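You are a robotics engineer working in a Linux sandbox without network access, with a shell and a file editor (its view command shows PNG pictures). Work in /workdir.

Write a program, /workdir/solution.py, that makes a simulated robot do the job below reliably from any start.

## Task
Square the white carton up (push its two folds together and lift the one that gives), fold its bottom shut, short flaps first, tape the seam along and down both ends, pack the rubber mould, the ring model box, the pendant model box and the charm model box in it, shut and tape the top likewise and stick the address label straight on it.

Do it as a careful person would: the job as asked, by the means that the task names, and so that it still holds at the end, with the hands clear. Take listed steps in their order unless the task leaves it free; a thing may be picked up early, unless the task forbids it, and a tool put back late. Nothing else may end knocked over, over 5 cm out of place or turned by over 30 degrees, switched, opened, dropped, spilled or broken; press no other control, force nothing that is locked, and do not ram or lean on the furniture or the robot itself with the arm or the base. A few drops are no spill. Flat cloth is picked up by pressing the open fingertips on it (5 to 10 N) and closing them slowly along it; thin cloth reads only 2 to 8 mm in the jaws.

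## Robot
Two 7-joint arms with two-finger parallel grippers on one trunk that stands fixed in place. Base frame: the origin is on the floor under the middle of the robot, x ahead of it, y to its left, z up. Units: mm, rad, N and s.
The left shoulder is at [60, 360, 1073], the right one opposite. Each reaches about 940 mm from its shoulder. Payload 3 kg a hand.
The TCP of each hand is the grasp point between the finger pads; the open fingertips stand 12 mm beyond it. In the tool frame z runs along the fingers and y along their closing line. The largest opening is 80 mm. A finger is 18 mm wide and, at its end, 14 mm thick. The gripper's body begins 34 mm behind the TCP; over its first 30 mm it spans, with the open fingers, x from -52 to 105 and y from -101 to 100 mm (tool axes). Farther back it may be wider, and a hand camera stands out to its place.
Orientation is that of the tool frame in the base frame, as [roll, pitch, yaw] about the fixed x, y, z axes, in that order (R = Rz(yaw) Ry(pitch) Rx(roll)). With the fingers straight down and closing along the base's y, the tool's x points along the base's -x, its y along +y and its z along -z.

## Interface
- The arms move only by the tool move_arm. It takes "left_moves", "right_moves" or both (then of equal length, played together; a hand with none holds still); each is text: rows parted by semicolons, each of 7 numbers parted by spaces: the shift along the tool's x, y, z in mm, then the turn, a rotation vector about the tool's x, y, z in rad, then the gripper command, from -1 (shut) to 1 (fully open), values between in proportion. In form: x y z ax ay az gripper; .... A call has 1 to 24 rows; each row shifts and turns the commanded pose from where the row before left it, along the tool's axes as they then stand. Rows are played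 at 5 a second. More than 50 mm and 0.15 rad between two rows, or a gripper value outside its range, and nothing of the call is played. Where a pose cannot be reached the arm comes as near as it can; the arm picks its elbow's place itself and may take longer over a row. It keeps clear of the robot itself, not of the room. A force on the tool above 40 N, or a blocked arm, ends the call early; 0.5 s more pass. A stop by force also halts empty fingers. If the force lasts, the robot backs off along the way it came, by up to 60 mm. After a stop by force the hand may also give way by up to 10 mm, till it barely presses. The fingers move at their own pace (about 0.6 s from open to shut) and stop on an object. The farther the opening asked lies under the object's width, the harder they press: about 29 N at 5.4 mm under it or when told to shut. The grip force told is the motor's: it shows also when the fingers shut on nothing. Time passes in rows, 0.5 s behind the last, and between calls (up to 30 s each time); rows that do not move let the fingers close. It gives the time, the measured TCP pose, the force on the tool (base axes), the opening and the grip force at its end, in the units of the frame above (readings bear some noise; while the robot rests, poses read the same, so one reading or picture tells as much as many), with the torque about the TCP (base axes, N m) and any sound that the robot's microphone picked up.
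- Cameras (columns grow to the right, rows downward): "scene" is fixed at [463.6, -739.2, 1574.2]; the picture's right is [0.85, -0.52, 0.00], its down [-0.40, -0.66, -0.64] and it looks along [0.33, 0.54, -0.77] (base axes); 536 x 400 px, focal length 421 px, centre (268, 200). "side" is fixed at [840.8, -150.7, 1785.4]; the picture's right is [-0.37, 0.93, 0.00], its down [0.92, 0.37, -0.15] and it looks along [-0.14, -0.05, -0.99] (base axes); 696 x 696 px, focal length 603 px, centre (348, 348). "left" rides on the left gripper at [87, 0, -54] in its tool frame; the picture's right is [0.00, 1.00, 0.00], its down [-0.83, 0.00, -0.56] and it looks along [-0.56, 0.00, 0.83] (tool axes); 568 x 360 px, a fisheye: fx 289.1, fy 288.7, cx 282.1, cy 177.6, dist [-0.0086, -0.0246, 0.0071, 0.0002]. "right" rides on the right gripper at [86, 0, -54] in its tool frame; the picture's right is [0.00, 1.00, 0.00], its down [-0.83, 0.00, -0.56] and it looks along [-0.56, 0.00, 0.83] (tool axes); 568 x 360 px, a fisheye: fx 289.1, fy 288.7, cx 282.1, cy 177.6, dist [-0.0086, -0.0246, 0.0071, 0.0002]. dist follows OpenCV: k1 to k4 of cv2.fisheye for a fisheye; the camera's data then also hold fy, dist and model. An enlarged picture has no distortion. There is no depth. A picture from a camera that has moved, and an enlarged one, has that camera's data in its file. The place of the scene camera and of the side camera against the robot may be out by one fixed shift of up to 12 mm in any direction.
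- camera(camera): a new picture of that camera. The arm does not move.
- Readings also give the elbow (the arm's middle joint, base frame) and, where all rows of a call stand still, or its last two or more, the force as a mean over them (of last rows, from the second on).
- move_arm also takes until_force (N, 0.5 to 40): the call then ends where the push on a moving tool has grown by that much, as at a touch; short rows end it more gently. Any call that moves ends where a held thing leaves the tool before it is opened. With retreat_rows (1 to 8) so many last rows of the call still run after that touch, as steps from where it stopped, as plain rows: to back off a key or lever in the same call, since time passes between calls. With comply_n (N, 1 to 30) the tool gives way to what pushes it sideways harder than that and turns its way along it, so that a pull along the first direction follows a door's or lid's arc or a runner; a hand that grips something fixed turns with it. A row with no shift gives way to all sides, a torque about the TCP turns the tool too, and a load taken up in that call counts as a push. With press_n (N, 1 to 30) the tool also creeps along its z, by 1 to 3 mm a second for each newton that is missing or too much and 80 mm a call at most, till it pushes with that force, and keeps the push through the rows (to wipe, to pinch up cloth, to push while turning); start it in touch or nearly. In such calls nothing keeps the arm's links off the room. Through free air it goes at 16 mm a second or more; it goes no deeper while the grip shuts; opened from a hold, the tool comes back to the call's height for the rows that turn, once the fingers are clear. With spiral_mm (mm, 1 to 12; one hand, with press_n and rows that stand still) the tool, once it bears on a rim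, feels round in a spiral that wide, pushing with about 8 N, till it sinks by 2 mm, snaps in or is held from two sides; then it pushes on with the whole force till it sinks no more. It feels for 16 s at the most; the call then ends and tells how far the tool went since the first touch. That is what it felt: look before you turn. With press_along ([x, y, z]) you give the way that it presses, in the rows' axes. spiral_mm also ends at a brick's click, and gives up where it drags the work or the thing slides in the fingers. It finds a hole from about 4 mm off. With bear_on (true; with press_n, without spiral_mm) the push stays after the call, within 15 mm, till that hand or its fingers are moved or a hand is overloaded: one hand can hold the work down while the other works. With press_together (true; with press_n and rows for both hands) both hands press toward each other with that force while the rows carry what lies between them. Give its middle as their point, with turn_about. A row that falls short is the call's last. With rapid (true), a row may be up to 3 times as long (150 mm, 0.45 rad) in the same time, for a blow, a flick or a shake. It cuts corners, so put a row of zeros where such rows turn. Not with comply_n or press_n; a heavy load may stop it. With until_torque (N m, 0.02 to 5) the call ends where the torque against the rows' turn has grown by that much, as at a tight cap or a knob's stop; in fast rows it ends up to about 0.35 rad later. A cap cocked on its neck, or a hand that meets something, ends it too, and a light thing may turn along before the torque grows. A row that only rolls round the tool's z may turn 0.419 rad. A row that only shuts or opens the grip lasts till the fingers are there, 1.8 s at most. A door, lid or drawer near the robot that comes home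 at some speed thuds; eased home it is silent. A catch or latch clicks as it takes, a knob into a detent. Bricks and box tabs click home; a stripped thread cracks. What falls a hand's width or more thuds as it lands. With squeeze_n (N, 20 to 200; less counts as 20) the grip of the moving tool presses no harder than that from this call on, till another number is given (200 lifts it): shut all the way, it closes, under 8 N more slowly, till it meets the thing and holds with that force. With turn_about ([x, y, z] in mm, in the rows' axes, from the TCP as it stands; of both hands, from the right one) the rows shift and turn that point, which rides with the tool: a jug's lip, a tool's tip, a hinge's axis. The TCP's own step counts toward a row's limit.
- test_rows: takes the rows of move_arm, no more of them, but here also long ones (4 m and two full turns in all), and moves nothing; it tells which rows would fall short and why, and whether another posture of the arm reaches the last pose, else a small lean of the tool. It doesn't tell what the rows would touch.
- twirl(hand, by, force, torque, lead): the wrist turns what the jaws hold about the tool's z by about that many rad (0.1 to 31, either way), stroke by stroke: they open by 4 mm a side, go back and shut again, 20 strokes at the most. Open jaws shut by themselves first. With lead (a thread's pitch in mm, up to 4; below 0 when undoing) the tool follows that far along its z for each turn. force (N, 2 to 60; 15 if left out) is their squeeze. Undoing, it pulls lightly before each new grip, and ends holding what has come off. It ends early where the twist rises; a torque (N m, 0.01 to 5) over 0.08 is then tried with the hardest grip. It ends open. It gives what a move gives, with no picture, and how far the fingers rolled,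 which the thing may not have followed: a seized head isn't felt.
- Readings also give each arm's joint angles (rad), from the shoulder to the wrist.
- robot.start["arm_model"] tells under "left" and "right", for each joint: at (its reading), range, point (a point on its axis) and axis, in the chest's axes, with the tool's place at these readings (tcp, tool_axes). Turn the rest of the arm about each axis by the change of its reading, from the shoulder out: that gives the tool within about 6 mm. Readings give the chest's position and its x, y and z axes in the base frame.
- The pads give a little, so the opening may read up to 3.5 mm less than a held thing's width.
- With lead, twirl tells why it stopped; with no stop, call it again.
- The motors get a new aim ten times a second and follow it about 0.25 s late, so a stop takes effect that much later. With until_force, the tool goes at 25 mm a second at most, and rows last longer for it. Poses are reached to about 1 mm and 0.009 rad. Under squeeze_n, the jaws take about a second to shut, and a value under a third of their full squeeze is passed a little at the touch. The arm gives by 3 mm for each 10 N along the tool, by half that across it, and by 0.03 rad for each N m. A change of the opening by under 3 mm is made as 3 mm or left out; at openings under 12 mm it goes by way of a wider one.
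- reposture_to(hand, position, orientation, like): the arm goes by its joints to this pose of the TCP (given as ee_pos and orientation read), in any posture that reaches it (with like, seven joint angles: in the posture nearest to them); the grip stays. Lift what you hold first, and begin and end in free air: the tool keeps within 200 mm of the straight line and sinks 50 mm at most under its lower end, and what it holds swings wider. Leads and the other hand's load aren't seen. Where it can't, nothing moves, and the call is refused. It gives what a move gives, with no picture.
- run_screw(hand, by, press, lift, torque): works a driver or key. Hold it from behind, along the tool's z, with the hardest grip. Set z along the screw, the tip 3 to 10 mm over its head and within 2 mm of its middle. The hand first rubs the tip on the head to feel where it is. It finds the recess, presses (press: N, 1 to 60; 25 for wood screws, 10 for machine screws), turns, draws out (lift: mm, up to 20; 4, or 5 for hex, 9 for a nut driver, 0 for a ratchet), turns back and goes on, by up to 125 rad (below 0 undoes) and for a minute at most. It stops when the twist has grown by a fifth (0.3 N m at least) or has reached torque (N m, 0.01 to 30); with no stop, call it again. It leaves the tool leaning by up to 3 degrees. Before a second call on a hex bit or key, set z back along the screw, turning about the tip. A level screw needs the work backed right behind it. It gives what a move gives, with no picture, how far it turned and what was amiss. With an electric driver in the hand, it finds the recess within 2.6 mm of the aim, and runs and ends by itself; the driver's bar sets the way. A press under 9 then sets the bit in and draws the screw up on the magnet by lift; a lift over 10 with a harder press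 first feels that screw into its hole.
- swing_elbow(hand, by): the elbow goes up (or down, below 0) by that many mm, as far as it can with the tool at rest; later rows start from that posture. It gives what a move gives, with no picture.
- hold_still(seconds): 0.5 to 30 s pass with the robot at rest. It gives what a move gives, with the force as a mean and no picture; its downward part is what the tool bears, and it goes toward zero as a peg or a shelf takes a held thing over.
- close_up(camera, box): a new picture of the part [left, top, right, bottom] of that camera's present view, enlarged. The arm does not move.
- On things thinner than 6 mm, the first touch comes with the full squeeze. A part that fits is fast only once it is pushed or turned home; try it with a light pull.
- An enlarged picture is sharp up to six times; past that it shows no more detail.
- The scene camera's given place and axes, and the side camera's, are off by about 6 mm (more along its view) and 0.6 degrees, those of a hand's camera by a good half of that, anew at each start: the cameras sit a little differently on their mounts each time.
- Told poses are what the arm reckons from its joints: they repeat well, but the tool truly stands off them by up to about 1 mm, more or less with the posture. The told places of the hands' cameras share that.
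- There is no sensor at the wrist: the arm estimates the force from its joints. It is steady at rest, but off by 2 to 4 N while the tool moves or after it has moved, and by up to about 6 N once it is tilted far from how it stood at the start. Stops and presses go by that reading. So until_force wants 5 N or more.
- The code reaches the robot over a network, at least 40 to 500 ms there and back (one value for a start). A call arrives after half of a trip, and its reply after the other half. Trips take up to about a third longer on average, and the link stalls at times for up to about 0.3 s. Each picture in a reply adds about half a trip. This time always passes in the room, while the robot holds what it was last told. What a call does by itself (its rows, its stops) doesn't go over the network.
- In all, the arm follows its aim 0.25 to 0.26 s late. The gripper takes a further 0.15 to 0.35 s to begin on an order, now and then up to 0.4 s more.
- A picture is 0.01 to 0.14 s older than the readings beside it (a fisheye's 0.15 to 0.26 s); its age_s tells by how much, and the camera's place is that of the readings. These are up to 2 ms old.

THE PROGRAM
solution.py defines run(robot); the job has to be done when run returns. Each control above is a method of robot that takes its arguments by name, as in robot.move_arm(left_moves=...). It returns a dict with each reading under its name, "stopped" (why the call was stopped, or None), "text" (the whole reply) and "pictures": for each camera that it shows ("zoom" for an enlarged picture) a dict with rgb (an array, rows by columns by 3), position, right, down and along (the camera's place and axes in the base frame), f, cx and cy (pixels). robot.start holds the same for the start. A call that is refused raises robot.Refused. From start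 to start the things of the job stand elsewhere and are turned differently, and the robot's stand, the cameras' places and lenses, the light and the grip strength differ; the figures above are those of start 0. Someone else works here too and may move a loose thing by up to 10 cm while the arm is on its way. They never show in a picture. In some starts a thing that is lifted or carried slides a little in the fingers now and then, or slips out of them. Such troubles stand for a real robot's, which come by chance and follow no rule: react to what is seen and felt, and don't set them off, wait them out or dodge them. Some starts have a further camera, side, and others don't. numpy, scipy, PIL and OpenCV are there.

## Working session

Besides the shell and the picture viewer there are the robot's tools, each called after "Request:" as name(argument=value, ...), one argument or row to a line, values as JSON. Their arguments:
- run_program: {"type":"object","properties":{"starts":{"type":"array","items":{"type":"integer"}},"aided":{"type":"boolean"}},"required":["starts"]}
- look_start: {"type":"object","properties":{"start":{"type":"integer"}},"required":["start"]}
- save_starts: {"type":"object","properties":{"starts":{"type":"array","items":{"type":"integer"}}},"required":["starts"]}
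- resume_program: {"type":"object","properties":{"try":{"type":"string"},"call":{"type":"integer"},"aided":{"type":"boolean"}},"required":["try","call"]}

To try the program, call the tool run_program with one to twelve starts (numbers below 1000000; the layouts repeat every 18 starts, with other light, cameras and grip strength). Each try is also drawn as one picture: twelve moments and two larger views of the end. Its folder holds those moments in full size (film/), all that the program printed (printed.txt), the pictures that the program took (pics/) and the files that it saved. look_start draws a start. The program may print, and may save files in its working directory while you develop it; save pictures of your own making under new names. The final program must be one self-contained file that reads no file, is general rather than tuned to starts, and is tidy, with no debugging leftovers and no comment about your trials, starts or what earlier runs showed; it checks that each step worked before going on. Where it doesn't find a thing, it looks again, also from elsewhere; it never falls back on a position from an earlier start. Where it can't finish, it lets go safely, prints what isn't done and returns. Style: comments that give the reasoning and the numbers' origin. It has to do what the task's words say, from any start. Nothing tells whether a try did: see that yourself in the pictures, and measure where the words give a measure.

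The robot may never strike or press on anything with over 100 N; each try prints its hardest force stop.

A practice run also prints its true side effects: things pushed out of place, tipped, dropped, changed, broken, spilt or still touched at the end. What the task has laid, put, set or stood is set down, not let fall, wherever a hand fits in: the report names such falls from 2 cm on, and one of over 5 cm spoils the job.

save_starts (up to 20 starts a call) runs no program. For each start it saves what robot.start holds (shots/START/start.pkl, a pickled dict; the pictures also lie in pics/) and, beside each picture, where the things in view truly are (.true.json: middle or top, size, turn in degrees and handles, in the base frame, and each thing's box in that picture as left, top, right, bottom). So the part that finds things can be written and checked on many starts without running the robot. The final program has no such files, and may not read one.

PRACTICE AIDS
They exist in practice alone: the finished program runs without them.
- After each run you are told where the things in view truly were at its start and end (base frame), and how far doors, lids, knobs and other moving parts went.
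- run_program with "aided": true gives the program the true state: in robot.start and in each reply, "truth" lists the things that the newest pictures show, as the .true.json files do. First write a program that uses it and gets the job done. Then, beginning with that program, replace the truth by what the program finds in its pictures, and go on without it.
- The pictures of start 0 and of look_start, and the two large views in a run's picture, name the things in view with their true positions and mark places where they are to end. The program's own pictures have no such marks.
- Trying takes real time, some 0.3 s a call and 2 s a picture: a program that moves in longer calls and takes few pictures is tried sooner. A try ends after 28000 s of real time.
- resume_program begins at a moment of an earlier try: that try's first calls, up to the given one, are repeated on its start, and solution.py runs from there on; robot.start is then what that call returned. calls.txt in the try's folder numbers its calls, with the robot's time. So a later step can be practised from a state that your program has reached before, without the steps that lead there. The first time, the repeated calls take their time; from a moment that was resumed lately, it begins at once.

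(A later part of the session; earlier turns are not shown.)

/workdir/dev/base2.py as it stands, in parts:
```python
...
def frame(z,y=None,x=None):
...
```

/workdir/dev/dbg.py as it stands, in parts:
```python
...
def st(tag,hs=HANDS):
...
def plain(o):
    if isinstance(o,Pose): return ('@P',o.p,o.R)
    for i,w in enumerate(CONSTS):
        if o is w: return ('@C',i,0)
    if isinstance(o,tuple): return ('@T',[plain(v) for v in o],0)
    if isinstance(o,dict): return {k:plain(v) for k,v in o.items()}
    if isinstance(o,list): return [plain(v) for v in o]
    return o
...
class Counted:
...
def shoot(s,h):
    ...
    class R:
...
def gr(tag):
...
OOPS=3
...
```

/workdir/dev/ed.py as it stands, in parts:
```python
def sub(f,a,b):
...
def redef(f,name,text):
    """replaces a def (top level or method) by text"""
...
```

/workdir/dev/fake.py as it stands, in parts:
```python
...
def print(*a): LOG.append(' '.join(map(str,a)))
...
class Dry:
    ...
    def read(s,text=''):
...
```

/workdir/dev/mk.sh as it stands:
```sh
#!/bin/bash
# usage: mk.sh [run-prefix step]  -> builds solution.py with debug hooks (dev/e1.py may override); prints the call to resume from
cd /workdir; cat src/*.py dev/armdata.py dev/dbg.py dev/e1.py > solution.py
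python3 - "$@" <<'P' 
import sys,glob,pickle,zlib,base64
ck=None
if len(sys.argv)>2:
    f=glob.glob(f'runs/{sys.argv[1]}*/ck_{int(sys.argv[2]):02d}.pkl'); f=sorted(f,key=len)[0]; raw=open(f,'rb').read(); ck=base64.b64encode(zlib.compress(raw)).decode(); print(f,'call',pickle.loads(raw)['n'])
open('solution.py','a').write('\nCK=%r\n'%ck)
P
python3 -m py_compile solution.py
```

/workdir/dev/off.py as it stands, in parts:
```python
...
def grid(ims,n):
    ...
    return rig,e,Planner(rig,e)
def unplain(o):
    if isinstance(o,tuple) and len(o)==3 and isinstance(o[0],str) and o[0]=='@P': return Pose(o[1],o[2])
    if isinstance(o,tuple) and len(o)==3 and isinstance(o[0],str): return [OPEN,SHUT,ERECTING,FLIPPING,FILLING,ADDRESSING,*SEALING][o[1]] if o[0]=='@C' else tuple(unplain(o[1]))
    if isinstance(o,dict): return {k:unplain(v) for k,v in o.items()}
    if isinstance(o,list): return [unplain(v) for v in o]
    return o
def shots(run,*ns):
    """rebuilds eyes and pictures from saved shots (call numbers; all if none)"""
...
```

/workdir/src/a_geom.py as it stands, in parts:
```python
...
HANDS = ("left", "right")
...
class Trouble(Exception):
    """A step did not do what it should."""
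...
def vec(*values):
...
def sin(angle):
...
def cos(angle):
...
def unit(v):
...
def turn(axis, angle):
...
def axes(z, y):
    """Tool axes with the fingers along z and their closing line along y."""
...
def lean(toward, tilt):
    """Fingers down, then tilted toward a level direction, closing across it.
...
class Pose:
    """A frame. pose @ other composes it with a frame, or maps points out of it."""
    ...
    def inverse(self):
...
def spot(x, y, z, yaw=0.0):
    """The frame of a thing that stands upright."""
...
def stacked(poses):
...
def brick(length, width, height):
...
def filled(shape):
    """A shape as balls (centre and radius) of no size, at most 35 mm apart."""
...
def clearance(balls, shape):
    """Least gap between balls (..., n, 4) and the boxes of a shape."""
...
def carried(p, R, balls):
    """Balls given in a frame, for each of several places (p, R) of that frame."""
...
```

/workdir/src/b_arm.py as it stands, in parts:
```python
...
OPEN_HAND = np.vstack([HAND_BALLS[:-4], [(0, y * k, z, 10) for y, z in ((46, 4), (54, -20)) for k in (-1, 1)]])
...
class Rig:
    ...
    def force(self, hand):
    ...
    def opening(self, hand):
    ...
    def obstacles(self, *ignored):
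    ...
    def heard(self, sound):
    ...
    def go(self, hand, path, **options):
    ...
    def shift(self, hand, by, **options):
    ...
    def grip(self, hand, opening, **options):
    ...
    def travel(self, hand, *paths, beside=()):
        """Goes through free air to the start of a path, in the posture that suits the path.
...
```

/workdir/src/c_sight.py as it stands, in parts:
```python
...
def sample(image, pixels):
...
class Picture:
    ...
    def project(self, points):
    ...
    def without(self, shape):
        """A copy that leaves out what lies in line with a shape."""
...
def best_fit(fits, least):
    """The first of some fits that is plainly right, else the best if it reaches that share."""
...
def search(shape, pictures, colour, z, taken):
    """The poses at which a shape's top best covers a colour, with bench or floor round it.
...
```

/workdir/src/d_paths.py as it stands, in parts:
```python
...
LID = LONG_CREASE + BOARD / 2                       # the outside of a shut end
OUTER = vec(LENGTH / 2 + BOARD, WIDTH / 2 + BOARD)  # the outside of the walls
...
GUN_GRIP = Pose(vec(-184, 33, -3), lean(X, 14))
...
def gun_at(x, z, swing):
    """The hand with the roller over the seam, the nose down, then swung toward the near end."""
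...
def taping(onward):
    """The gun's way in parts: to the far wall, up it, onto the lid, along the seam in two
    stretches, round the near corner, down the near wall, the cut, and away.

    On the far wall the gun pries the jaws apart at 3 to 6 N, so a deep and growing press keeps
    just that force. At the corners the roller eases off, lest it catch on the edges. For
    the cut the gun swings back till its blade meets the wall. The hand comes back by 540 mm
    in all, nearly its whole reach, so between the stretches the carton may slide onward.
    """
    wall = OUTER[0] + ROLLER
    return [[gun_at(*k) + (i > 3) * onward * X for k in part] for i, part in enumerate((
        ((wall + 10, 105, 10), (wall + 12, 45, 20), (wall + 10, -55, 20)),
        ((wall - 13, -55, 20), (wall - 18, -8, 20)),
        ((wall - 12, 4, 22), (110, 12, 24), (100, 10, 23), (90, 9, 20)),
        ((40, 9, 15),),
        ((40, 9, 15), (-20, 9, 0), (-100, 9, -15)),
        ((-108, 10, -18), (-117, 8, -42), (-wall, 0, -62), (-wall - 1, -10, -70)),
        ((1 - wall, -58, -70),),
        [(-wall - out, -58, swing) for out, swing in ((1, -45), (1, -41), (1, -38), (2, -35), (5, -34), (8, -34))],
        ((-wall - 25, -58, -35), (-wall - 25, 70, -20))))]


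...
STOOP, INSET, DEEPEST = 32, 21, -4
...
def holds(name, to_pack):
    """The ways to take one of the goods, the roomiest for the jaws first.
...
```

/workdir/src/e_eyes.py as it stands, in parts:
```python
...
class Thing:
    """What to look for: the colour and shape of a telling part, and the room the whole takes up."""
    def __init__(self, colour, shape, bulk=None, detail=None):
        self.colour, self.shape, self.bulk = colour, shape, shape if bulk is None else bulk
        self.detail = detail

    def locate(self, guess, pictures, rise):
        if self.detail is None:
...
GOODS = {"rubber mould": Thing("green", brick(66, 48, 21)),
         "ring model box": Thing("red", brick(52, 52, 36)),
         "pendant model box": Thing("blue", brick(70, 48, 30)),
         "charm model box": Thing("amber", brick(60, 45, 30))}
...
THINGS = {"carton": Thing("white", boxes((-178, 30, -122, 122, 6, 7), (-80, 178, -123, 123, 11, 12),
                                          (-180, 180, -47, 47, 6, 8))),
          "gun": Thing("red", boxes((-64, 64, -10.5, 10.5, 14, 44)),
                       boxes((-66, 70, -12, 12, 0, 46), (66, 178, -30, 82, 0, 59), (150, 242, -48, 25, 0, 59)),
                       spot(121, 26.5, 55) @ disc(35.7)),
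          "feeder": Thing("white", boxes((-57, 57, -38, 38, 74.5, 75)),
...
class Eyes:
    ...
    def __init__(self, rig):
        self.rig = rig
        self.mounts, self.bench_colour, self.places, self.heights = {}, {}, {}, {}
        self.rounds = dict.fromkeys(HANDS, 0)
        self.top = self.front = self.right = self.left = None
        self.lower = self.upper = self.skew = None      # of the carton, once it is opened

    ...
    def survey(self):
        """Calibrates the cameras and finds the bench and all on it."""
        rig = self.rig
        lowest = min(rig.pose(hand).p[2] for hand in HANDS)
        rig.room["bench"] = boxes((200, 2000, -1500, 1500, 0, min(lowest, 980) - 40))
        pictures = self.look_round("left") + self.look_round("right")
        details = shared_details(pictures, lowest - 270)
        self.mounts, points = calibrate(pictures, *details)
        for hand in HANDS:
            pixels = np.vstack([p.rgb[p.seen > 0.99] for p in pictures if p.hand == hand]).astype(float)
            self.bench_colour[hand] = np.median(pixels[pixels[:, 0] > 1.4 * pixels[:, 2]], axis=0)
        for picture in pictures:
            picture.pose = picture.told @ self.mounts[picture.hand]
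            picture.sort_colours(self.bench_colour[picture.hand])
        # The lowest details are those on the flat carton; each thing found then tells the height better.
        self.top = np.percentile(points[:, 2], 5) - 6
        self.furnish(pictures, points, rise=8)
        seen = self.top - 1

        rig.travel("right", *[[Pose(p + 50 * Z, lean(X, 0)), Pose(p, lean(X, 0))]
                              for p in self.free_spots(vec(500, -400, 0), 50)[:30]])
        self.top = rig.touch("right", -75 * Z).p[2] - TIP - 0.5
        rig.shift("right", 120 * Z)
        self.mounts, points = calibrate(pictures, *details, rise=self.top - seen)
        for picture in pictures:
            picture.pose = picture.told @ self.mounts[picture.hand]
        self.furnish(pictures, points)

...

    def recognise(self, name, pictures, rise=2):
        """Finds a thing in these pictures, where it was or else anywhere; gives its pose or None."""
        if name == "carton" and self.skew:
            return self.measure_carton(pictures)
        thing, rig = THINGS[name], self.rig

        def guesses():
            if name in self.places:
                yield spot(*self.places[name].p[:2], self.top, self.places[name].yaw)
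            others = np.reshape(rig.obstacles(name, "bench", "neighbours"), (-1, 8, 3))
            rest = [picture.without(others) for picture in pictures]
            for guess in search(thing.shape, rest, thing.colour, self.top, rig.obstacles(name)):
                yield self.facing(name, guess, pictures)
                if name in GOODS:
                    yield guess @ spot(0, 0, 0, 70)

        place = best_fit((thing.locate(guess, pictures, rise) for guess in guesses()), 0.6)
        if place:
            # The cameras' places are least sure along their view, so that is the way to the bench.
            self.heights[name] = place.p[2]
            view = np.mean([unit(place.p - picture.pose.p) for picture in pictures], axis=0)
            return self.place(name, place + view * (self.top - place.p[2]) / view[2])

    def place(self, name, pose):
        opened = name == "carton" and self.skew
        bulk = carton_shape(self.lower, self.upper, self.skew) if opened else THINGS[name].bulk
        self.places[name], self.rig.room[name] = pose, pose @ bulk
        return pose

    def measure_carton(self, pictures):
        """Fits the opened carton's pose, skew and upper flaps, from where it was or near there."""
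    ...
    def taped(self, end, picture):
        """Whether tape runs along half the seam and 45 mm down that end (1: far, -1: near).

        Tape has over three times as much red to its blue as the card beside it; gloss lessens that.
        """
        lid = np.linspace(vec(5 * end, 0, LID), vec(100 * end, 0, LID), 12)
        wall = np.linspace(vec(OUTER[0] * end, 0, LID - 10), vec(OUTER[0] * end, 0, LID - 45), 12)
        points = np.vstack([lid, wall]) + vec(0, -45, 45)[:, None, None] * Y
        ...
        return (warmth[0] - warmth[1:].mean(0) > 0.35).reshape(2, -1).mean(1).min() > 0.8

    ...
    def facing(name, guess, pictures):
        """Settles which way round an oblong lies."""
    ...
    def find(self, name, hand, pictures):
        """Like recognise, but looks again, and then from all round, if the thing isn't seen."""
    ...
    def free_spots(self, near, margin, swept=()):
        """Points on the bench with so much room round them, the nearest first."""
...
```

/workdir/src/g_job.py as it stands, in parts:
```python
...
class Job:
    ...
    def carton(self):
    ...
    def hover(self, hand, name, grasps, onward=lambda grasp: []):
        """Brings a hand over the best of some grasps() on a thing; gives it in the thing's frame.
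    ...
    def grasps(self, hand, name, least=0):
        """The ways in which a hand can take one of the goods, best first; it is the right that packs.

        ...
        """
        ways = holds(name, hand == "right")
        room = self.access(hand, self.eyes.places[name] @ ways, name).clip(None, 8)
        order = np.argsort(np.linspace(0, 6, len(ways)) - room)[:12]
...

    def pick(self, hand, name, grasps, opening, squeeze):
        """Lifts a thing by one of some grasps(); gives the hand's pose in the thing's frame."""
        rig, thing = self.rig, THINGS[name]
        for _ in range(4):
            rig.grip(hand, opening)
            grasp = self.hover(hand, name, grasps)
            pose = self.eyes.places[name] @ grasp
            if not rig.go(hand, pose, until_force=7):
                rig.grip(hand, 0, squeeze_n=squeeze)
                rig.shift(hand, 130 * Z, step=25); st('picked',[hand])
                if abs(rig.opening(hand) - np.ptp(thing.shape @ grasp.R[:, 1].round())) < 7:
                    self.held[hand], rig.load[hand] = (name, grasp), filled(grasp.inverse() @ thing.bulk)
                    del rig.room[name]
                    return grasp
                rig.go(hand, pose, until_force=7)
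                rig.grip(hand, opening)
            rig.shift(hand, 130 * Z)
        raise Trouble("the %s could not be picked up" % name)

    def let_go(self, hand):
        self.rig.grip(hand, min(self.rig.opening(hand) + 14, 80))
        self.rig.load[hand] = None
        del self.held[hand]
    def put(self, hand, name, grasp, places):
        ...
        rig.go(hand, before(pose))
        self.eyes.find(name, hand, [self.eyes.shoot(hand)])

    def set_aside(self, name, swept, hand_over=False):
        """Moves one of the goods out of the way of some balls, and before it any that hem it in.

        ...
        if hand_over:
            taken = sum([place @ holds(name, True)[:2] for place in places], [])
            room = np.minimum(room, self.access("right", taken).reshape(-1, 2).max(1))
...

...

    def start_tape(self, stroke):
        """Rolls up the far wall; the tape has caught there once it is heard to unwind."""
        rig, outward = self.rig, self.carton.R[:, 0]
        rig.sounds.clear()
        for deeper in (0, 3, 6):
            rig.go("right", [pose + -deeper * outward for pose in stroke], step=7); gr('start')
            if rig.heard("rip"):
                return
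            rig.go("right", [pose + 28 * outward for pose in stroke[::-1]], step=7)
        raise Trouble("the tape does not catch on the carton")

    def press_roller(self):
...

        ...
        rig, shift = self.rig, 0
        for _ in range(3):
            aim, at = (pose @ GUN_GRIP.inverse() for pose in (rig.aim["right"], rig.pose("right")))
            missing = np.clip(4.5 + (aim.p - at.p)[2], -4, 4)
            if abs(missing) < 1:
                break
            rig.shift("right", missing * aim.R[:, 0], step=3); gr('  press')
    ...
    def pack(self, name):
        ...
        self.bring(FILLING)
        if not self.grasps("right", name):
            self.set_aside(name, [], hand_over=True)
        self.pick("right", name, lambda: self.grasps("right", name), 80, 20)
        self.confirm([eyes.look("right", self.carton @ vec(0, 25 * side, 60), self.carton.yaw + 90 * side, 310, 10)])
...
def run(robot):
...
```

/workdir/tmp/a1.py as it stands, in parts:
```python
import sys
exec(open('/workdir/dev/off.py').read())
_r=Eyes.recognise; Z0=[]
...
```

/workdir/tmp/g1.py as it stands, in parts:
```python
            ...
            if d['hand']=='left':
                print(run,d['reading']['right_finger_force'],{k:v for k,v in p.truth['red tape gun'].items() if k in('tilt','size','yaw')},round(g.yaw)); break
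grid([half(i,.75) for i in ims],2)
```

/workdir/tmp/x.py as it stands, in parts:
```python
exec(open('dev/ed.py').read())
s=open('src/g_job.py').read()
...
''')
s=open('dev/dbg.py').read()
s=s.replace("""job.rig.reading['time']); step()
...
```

```bash
cd /workdir && python3 - <<'P'
import pickle,glob
for d in sorted(glob.glob('runs/089_*')):
    print(d,max(pickle.load(open(f,'rb'))['reading']['right_finger_force'] for f in glob.glob(d+'/shot_*')),end='; ')
exec(open('dev/ed.py').read())
redef('d','gun_at','''def gun_at(x, z, swing, twist=0):
    """The hand with the roller over the seam, the nose down, then swung toward the near end.

    A twist turns the hand on by itself, which presses the roller that way as a spring would.
    """
    nose = -Z * cos(swing) - X * sin(swing)
    hand = Pose(vec(x, 0, LID + z), np.column_stack([nose, np.cross(-Y, nose), -Y])) @ GUN_GRIP
    return Pose(hand.p, turn(Y, twist) @ hand.R)
''')
sub('d','''        ((wall + 10, 105, 10), (wall + 12, 45, 20), (wall + 10, -55, 20)),
        ((wall - 13, -55, 20), (wall - 18, -8, 20)),
        ((wall - 12, 4, 22), (110, 12, 24), (100, 10, 23), (90, 9, 20)),''','''        ((wall + 20, 105, 10), (wall + 20, 30, 10), (wall + 12, -60, 10)),
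        ((wall, -60, 10, 4), (wall, -6, 10, 13)),
        ((wall, -5, 10), (wall - 2, 12, 16), (105, 20, 24), (100, 10, 24), (88, 9, 20)),''')
sub('d','''    On the far wall the gun pries the jaws apart at 3 to 6 N, so a deep and growing press keeps
    just that force.''','''    On the far wall the gun pries weak jaws apart, and only a growing twist keeps up the 4 N
    that the tape needs.''')
redef('g','start_tape','''    def start_tape(self, stroke):
        """Rolls up the far wall; the tape has caught there once it is heard to unwind."""
        rig, outward, clear = self.rig, self.carton.R[:, 0], self.rig.aim["right"]
        rig.sounds.clear()
        for deeper in (0, 6, 12):
            rig.go("right", [pose + -deeper * outward for pose in stroke], step=7); gr('start')
            if rig.heard("rip"):
                return
            rig.go("right", [clear + 54 * Z, clear], step=7)
        raise Trouble("the tape does not catch on the carton")
''')
sub('e','''        rig.travel("right", *[[Pose(p + 50 * Z, lean(X, 0)), Pose(p, lean(X, 0))]
                              for p in self.free_spots(vec(500, -400, 0), 50)[:30]])
''','''        probes = [Pose(p, lean(X, 0)) for p in self.free_spots(vec(500, -400, 0), 50)]
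        room = clearance(carried(*stacked(probes), OPEN_HAND), rig.obstacles("bench"))
        rig.travel("right", *[[probes[i] + 50 * Z, probes[i]] for i in np.flatnonzero(room > 20)[:30]])
''')
P
grep -c "snap" runs/08[57]*/log.txt | tr '\n' ' '
cat > dev/e1.py <<'P'
UNTIL=5; OOPS=1
P
dev/mk.sh 089_start22 4
cat > dev/tp.sh <<'P'
#!/bin/bash
# taping lines of a run's log, compact
cd /workdir; grep -E "^(start|draw|  press|slid|bear|   heard|Trouble|DONE)" $(ls -d runs/$1* | head -1)/log.txt | cut -c1-100 | sed 's/  */ /g; s/\. / /g; s/\.\]/]/g; s/ aim//; s/\[ /[/g' | awk '/heard/{sub(/heard/,""); printf "%s", $0; next} {printf "\n%s", $0}'; echo
P
chmod +x dev/tp.sh
```

```text
runs/089_start19 44.6; runs/089_start22 22.0; runs/089_start23 21.3; runs/089_start24 22.9; runs/089_start25 32.2; runs/089_start8 30.3; runs/089_start9 0.2; runs/085_start10/log.txt:4 runs/085_start11/log.txt:4 runs/085_start16/log.txt:0 runs/085_start2/log.txt:4 runs/087_start18/log.txt:4 runs/087_start19/log.txt:1 runs/087_start21/log.txt:4 runs/087_start22/log.txt:0 runs/087_start23/log.txt:0 runs/087_start24/log.txt:0 runs/087_start25/log.txt:0 runs/089_start22/ck_04.pkl call 237
```

Request:
resume_program(
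  try="089_start22",
  call=237,
  aided=true,
)

```text
start 22: the program ran to its end; ended at 549 s after 69 calls; force stops 0; side effects: none; picture: runs/090_start22/film.png
truly, at the start (base frame, mm): white carton middle [550.0, -173.0, 742.0], turned -27.0 degrees; rubber mould middle [526.0, 73.0, 750.0], turned 163.0 degrees; white carton inside top [531.0, -211.0, 818.0], turned -27.0 degrees; ring model box middle [442.0, 94.0, 758.0], turned -19.0 degrees; pendant model box middle [493.0, 306.0, 755.0], turned -137.0 degrees; charm model box middle [530.0, 208.0, 755.0], turned -31.0 degrees; address label middle [657.0, 210.0, 815.0], turned -115.0 degrees; white carton left bottom flap middle [486.0, -233.0, 748.0], turned to 0.0 degrees (shut 90.0, open 0.0); white carton front bottom flap middle [511.0, -250.0, 742.0], turned to 0.0 degrees (shut 90.0, open 0.0); label feeder middle [681.0, 199.0, 777.0], turned -115.0 degrees; white carton left wall middle [523.0, -160.0, 748.0], turned to 2.0 degrees (shut 90.0, open 0.0); white carton back bottom flap middle [645.0, -318.0, 751.0], turned to 0.0 degrees (shut 90.0, open 0.0); white carton back wall middle [684.0, -240.0, 751.0], turned to 178.0 degrees (shut 90.0, open 0.0); white carton left top flap middle [560.0, -86.0, 748.0], turned to 0.0 degrees (shut 90.0, open 0.0); white carton front top flap middle [589.0, -96.0, 742.0], turned to 0.0 degrees (shut 90.0, open 0.0); white carton back top flap middle [723.0, -163.0, 751.0], turned to 0.0 degrees (shut 90.0, open 0.0)
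truly, at the end (base frame, mm): white carton middle [657.0, -204.0, 864.0], turned -9.0 degrees; rubber mould middle [526.0, 73.0, 750.0], turned 163.0 degrees; white carton inside top [668.0, -128.0, 906.0], turned -9.0 degrees; ring model box middle [442.0, 94.0, 758.0], turned -19.0 degrees; pendant model box middle [493.0, 306.0, 755.0], turned -137.0 degrees; charm model box middle [530.0, 208.0, 755.0], turned -31.0 degrees; address label middle [657.0, 210.0, 815.0], turned -115.0 degrees; white carton left bottom flap middle [601.0, -118.0, 908.0], turned to 89.9 degrees (shut 90.0, open 0.0); white carton front bottom flap middle [662.0, -166.0, 912.0], turned to 90.2 degrees (shut 90.0, open 0.0); white carton right bottom flap middle [737.0, -138.0, 908.0], turned to 89.9 degrees (shut 90.0, open 0.0); white carton left wall middle [564.0, -112.0, 864.0], turned to 88.9 degrees (shut 90.0, open 0.0); white carton back bottom flap middle [677.0, -90.0, 912.0], turned to 90.2 degrees (shut 90.0, open 0.0); white carton back wall middle [682.0, -52.0, 864.0], turned to 91.1 degrees (shut 90.0, open 0.0); white carton right wall middle [775.0, -144.0, 864.0], turned to 88.9 degrees (shut 90.0, open 0.0); white carton left top flap middle [564.0, -112.0, 782.0], turned to 0.0 degrees (shut 90.0, open 0.0); white carton back top flap middle [682.0, -52.0, 778.0], turned to 0.7 degrees (shut 90.0, open 0.0)
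truly, parts that move: white carton left bottom flap turns from 90 (shut) to 0 (open) degrees: 0 at the start, 0 to 105 on the way, 89.9 at the end; white carton front bottom flap turns from 90 (shut) to 0 (open) degrees: 0 at the start, -2 to 90.3 on the way, 90.2 at the end; white carton left wall turns from 90 (shut) to 0 (open) degrees: 2 at the start, 2 to 98.3 on the way, 88.9 at the end; white carton back bottom flap turns from 90 (shut) to 0 (open) degrees: 0 at the start, -1.5 to 90.3 on the way, 90.2 at the end; white carton back wall turns from 90 (shut) to 0 (open) degrees: 178 at the start, 81.7 to 178 on the way, 91.1 at the end; white carton left top flap turns from 90 (shut) to 0 (open) degrees: 0 at the start, 0 to 0 on the way, 0 at the end; white carton front top flap turns from 90 (shut) to 0 (open) degrees: 0 at the start, 0 to 5.3 on the way, 0.7 at the end; white carton back top flap turns from 90 (shut) to 0 (open) degrees: 0 at the start, -0.3 to 1.8 on the way, 0.7 at the end
```

```bash
cd /workdir && dev/tp.sh 090; cat > dev/tv.py <<'P'
"""tv.py run... : the pictures in which taped() was judged (two after each taping)"""
import sys,re
exec(open('/workdir/dev/off.py').read())
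ims=[]
for r in sys.argv[1:]:
  for d in sorted(glob.glob(f'/workdir/runs/{r}*')):
    ns=[int(f[-8:-4]) for f in sorted(glob.glob(d+'/shot_*'))]
    for k in (5,12):
        for f in glob.glob(d+'/ck_%02d.pkl'%k):
            n=pickle.load(open(f,'rb'))['n']; e,ps=shots(d.split('/')[-1],*[m for m in ns if m<=n][-2:])
            for p in ps:
                c=p.project(e.places['carton'].p+10*Z); im=cv2.getRectSubPix(p.rgb[:,:,::-1].copy(),(230,230),tuple(map(float,c)))[::-1,::-1].copy()
                im=cv2.resize(im,(SZ:=300 if len(sys.argv)<4 and len(glob.glob(f'/workdir/runs/{r}*'))<3 else 170,SZ)); cv2.putText(im,d.split('start')[1]+'/%d'%k,(2,14),0,.5,(0,0,255),1); ims.append(im)
grid(ims,min(len(ims),4 if SZ>200 else 8))
P
python3 dev/tv.py 090 089_start25
```

```text
draw [133 0 -60] dev [-2.7 2.3 -0.2] sw 10 F [0.8 5.9 -3.1] o22.1 L [3 -0 14]  rip
start [83 -0 13] dev [3.7 0.5 -2.4] sw 22 F [6.4 5.4 -7.7] o26.2 L [1 0 13]  rip
draw [88 -0 9] dev [-5.7 2.7 3.7] sw 22 F [1.7 5.9 1.1] o22.7 L [4 0 14]  rip, rip
draw [40 -0 9] dev [-4.9 1.9 3.2] sw 16 F [1.7 4.8 1.7] o22.9 L [4 0 12]
slid t=480 l p[607.6 -121.1 927.2] F[-5.9 2.3 14.6] o69.1 | r p[789.3 -143.4 1095.7] F[1.3 5 1  rip, rip, rip  rip, rip
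draw [-100 -0 9] dev [3.2 1.8 5.3] sw -16 F [4 5.7 12.3] o22.1 L [1 -3 -0]  rip
draw [-122 -0 -10] dev [-1.5 2.1 1 ] sw -69 F [2.3 6.7 -3.3] o22.3 L [-0 -2 13]
bear [-118 -0 -10] dev [-4.1 1.9 -1.6] sw -69 F [-3.7 5.8 -4.7] o22.5 L [1 -3 13]  rip
draw [-116 -0 -58] dev [-5.1 2.1 -0.6] sw -69 F [-2.5 5.8 -2.7] o22.7 L [1 -3 13]
draw [-118 -0 -58] dev [-2.5 2.1 1.9] sw -45 F [0 5.2 -5.4] o23.1 L [0 -2 13]
draw [-118 -0 -58] dev [-2 2.8 1.1] sw -41 F [1.2 5.5 -5.8] o22.9 L [1 -2 13]
draw [-118 -0 -58] dev [-2.7 2.1 1.7] sw -38 F [-1.4 4 -4.5] o22.9 L [1 -3 13]
draw [-119 -0 -58] dev [-5.2 3.6 1.5] sw -34 F [-4.7 5.4 -1.7] o22.9 L [1 -3 13]
draw [-122 -0 -58] dev [-3.6 1.8 1 ] sw -34 F [-2.4 6.3 -4.9] o22.9 L [1 -3 13]
draw [-125 -0 -58] dev [-2.5 1.6 1.6] sw -34 F [1.5 6.5 -4.3] o22.9 L [1 -2 13]  snap
draw [-142 -0 70] dev [-0.6 1.1 0.8] sw -20 F [-0.4 5.8 -6.7] o22.1 L [2 -3 12]
DONE #306 t=548
```

View /workdir/tmp/m.png

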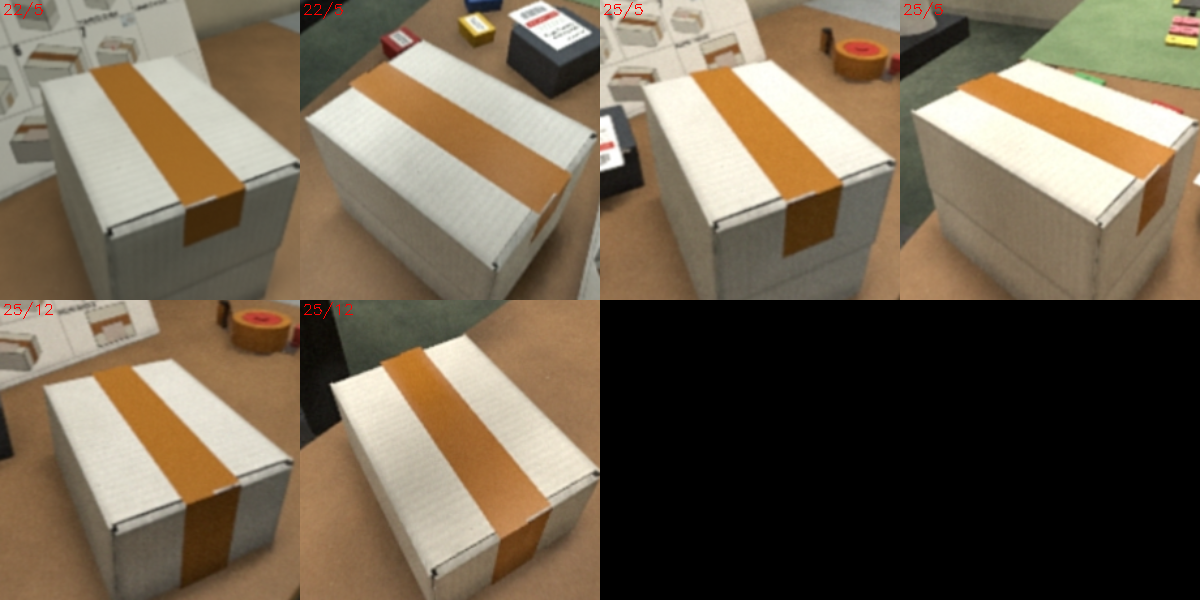

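```bash
cd /workdir && cat > dev/tl.py <<'P'
"""tl.py run... : measured tape length down the near and far wall"""
import sys
exec(open('/workdir/dev/off.py').read())
for r in sys.argv[1:]:
  for d in sorted(glob.glob(f'/workdir/runs/{r}*')):
    ns=[int(f[-8:-4]) for f in sorted(glob.glob(d+'/shot_*'))]; out=[]
    for k in (5,12):
        for f in glob.glob(d+'/ck_%02d.pkl'%k):
            n=pickle.load(open(f,'rb'))['n']; e,ps=shots(d.split('/')[-1],*[m for m in ns if m<=n][-2:])
            for end,p in zip((-1,1),ps):
                c=p.eyes.recognise('carton',[p]); wall=np.linspace(vec(OUTER[0]*end,0,LID),vec(OUTER[0]*end,0,LID-99),100)+vec(0,-45,45)[:,None,None]*Y
                w=sample(p.shade,p.project(c@wall))@vec(0,1,-1)/1.5; w=w[0]-w[1:].mean(0); on=w>0.5*np.median(w[15:35]); out.append(int(np.argmin(np.append(on[15:],0))+15))
    print(d.split('/')[-1],out)
P
python3 dev/tl.py 090 089_start25 089_start19 085 087_start18 087_start21; ls runs/089_start25/pics | head -3; ls tmp/*leaf* 2>/dev/null
```

```text
090_start22 [38, 66]
089_start25 [58, 61, 98, 99]
089_start19 [59, 63]
085_start10 [58, 60, 96, 100]
085_start11 [58, 58, 97, 98]
085_start16 []
085_start2 [59, 59, 97, 100]
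087_start18 [59, 60, 97, 99]
087_start21 [59, 58, 98, 100]
000_left.json
000_left.png
000_right.json
```

```bash
cd /workdir && ls runs/00[2-5]*/ | grep -v "calls\|film\|printed\|pics\|^$" | head -30 | tr '\n' ' '; ls runs/00[1-4]*/pics | grep -i zoom | grep png | head -12 | tr '\n' ' '; ls -d runs/00[1-5]*
```

```text
runs/002_start0/: feeder.png gun1.png gun2.png gun_top.png leaflet.png solution.py runs/003_start0/: gun_top.pkl gun_top.png leaf0.pkl leaf0.png leaf1.pkl leaf1.png leaf2.pkl leaf2.png nose_f.pkl nose_f.png nose_l.pkl nose_l.png nose_l2.pkl nose_l2.png nose_r.pkl nose_r.png nose_top.pkl nose_top.png solution.py runs/004_start13/: solution.py v01_hand_side.pkl 001_zoom.png 003_zoom.png 006_zoom.png 008_zoom.png 011_zoom.png 004_zoom.png 005_zoom.png 006_zoom.png 009_zoom.png 012_zoom.png 014_zoom.png 018_zoom.png runs/002_start0
runs/003_start0
runs/004_start13
runs/005_start13
```

```bash
cd /workdir && python3 -c "
import cv2,numpy as np
ims=[cv2.imread(f'runs/003_start0/leaf{i}.png') for i in range(3)]; print([i.shape for i in ims])
ims=[cv2.resize(i,None,fx=420/i.shape[0],fy=420/i.shape[0],interpolation=cv2.INTER_AREA) for i in ims]
cv2.imwrite('tmp/m.png',np.hstack(ims))"
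```

```text
[(568, 568, 3), (568, 568, 3), (568, 568, 3)]
```

View /workdir/tmp/m.png

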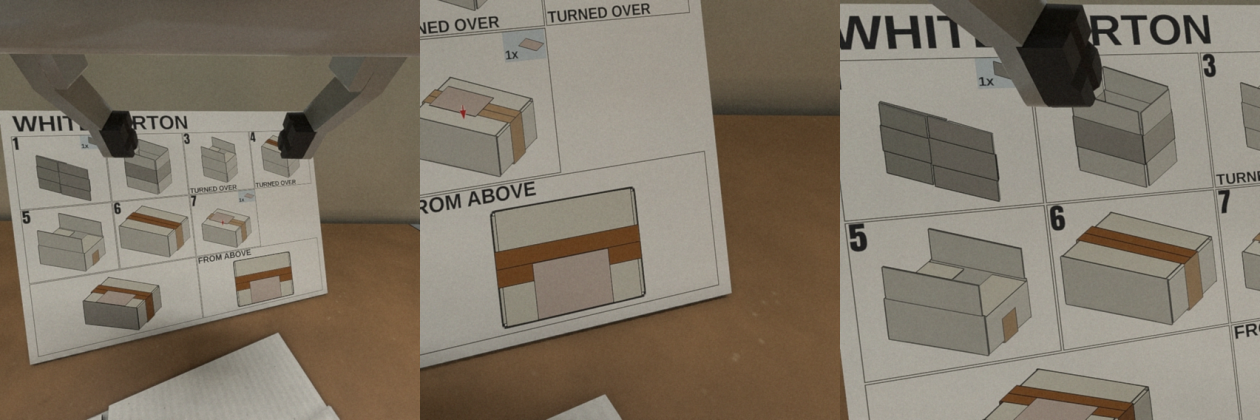

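```bash
cd /workdir && python3 - <<'P'
exec(open('dev/ed.py').read())
sub('d','((1 - wall, -58, -70),),','((5 - wall, -58, -70),),')
sub('e','LID - 10), vec(OUTER[0] * end, 0, LID - 45), 12)','LID - 10), vec(OUTER[0] * end, 0, LID - 50), 12)')
# ---- goods on edge
sub('e','''        self.detail = detail

''','''        self.detail, self.size = detail, np.ptp(shape, (0, 1))

    def fallen(self):
        """One of the goods as it would be on its other faces."""
        return [Thing(self.colour, brick(*np.sort(np.delete(self.size, up))[::-1], self.size[up])) for up in (0, 1)]

''')
sub('e','''        self.rounds = dict.fromkeys(HANDS, 0)
''','''        self.things, self.rounds = dict(THINGS), dict.fromkeys(HANDS, 0)
        self.lifted = set()                             # the goods that may have fallen over
''')
redef('e','recognise','''    def recognise(self, name, pictures, rise=2):
        """Finds a thing in these pictures, where it was or else anywhere; gives its pose or None."""
        if name == "carton" and self.skew:
            return self.measure_carton(pictures)
        known, rig = self.things[name], self.rig

        def guesses():
            if name in self.places:
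                yield known, spot(*self.places[name].p[:2], self.top, self.places[name].yaw)
            others = np.reshape(rig.obstacles(name, "bench", "neighbours"), (-1, 8, 3))
            rest = [picture.without(others) for picture in pictures]
            for thing in [known] + (known.fallen() if name in self.lifted else []):
                for guess in search(thing.shape, rest, thing.colour, self.top, rig.obstacles(name)):
                    yield thing, self.facing(name, guess, pictures)
                    if name in GOODS:
                        yield thing, guess @ spot(0, 0, 0, 70)

        def fits():
            for thing, guess in guesses():
                pose, share = thing.locate(guess, pictures, rise)
                yield (thing, pose), share

        found = best_fit(fits(), 0.6)
        if found:
            self.things[name], place = found
            self.heights[name] = place.p[2]
            # The cameras' places are least sure along their view, so that is the way to the bench.
            view = np.mean([unit(place.p - picture.pose.p) for picture in pictures], axis=0)
            return self.place(name, place + view * (self.top - place.p[2]) / view[2])
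''')
sub('e','if opened else THINGS[name].bulk','if opened else self.things[name].bulk')
redef('d','holds','''def holds(size, to_pack):
    """The ways to take one of the goods, the roomiest for the jaws first.

    To pack it, the leaning hand takes it by its very top, so that it will clear the wall by
    5 mm. The flat mould is held so that it dips, as it would else not reach the floor.
    Just to move it, the hand may turn a little from what is near, and lean till camera or block
    nears the bench. A thing on edge is best taken leaning so far that the hand can lay it flat.
    """
    ways = [(toward, abs(size @ toward) / 2) for toward in (X, -X, Y, -Y)]
    if to_pack:
        dip = 16 if size[2] < 25 else 2
        inset = INSET - 5 - size[2] * sin(dip)
        return [Pose((half - inset) * toward + (size + 3) * Z, lean(toward, STOOP - dip)) for toward, half in ways]
    return [Pose((4 - half) * toward + (size - 12) * Z, lean(toward, 35)) for toward, half in ways[2:] if on_edge(size)] + [
        Pose(k * (half - 12) * toward + (size - 5 + abs(tilt) / 10) * Z, lean(turn(Z, askew) @ toward, tilt))
        for pair, askew in ((ways[:2], 0), (ways[2:], 0), (ways[:2], 15), (ways[:2], -15))
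        for tilt in (0, -15, 15, -30, 25, -42) for k in (0, -1, 1) for toward, half in pair]


def on_edge(size):
    return size[2] > size[1]


def laid_flat(size, grasp):
    """A grasp on a thing on edge, in the frame of that thing as it will lie with the hand's side up."""
    up = -np.sign(grasp.R[1, 2]) * Y
    return Pose((size[2] * Z - size[1] * up) / 2, axes(up, X if size[2] > size[0] else Z)).inverse() @ grasp
''')
sub('g','''        ways = holds(name, hand == "right")
''','''        ways = holds(self.eyes.things[name].size, hand == "right")
''')
sub('g','holds(name, True)[:2]','holds(GOODS[name].size, True)[:2]')
redef('g','pick','''    def pick(self, hand, name, grasps, opening, squeeze):
        """Lifts a thing by one of some grasps(); gives the hand's pose in the thing's frame."""
        rig, eyes = self.rig, self.eyes
        for _ in range(4):
            rig.grip(hand, opening)
            grasp = self.hover(hand, name, grasps)
            pose, thing = eyes.places[name] @ grasp, eyes.things[name]
            if not rig.go(hand, pose, until_force=7):
                eyes.lifted |= {name} & set(GOODS)
                rig.grip(hand, 0, squeeze_n=squeeze)
                rig.shift(hand, 130 * Z, step=25); st('picked',[hand])
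                if abs(rig.opening(hand) - thing.size @ np.abs(grasp.R[:, 1]).round()) < 7:
                    if name in GOODS and on_edge(thing.size) and grasp.R[2, 0] < -0.5:
                        eyes.things[name], grasp = GOODS[name], laid_flat(thing.size, grasp)
                    self.held[hand], rig.load[hand] = (name, grasp), filled(grasp.inverse() @ eyes.things[name].bulk)
                    del rig.room[name]
                    return grasp
                rig.go(hand, pose, until_force=7)
                rig.grip(hand, opening)
            rig.shift(hand, 130 * Z)
        raise Trouble("the %s could not be picked up" % name)
''')
sub('g','''        if not self.grasps("right", name):
            self.set_aside(name, [], hand_over=True)
''','''        for _ in range(3):
            if self.grasps("right", name) and not on_edge(eyes.things[name].size):
                break
            self.set_aside(name, [], hand_over=True)
''')
sub('g','''        self.eyes.find(name, hand, [self.eyes.shoot(hand)])

''','''        self.eyes.find(name, hand, [self.eyes.shoot(hand)])
        self.eyes.lifted.discard(name)

''')
# debug serialisation of Thing
for f in ('dev/dbg.py',):
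    sub(f,"    if isinstance(o,Pose): return ('@P',o.p,o.R)\n","    if isinstance(o,Pose): return ('@P',o.p,o.R)\n    if isinstance(o,Thing): return ('@G',(o.colour,o.shape,o.bulk,o.detail),0)\n")
for f in ('dev/dbg.py','dev/off.py'):
    sub(f,"def unplain(o):\n","def unplain(o):\n    if isinstance(o,tuple) and len(o)==3 and isinstance(o[0],str) and o[0]=='@G': return Thing(*o[1])\n")
P
cat > tmp/a1.py <<'P'
exec(open('/workdir/dev/off.py').read())
e,ps=shots('089_start19',496); e.lifted={'rubber mould'}; r=e.recognise('rubber mould',ps); print(r and (r.p,r.yaw),e.things['rubber mould'].size,SH)
P
python3 tmp/a1.py; grep -n -B4 -A3 "STOP" runs/089_start19/log.txt | cut -c1-140; grep -B3 -A4 "see feeder #205" runs/089_start19/log.txt | cut -c1-130
```

```text
(array([708.25, 113.98, 739.6 ]), np.float64(-156.12251673114807)) [48. 21. 66.] [12, 30, 20, 30, 17, 29, 20, 43, 24, 86]
115-   hop left True d0.37 err 0.01 8.3s [-0.27 -0.64  0.16  2.39  0.1   1.39 -0.15] [-0.21 -0.27  0.39  2.36  0.12  1.05  0.1 ] 
116-  see carton #460 [ 567.5 -261.2  789.3] -5.9 moved 3.5 0.3 q94/1 sk90.4 [-5. -4.  1.  3.] TRUE [ 568.  -260.5  790. ] y174.0 sk[88.9] K
117-  see carton #468 [ 575.1 -260.6  789.3] -24.2 moved 2.4 0.2 q89/1 sk92.0 [-1. -2.  4. -0.] TRUE [ 577.5 -260.   790. ] y156.0 sk[88.9] 
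118-  see rubber #476 [747.9 132.2 739.6] -28.4 moved 1.3 0.3 q89/1 true [746.0, 132.0, 750.0] 62.0
119:   STOP stopped in row 6 (left hand): the held thing left the tool; the commanded pose is now the measured one
120-Trouble: stopped in row 6 (left hand): the held thing left the tool; the commanded pose is now the measured one
121-OOPS #480 Trouble <lambda>/pack/set_aside/pick/shift/go/move
122-fail t=818 l p[728.6 142.2 867.6] F[ 0.  -1.1  0.3] o38.8 | r p[ 420.5 -621.  1180.4] F[ 0.3  0.4 -0.5] o40.4
== 3 fold the bottom shut #195 t=345
  see carton #198 [550.2 -56.3 863.6] -96.4 moved 2.7 0.9 q98/1 sk86.7 [ 1. -0. 53. -3.] TRUE [547.5 -56.2 864. ] y-96.0 sk[85.8] 
  see gun #201 [ 624.1 -672.5  739.6] 15.9 moved 1.4 0.2 q95/1 
  see feeder #205 None  q58/5 
  see feeder #224 [750.2  11.2 739.6] -9.4 moved 2.7 0.8 q66/5 
  see rubber #229 [747.1 133.  739.6] -28.2 moved 0.1 0.3 q90/1 true [746.0, 132.0, 750.0] 62.0
  see ring #232 [800.1 231.7 739.6] 40.6 moved 0.8 0.3 q86/1 true [799.0, 231.0, 758.0] -139.0
  see pendant #235 [498.1 270.3 739.6] -48.2 moved 2.0 1.0 q91/1 true [499.0, 270.0, 755.0] 133.0
```

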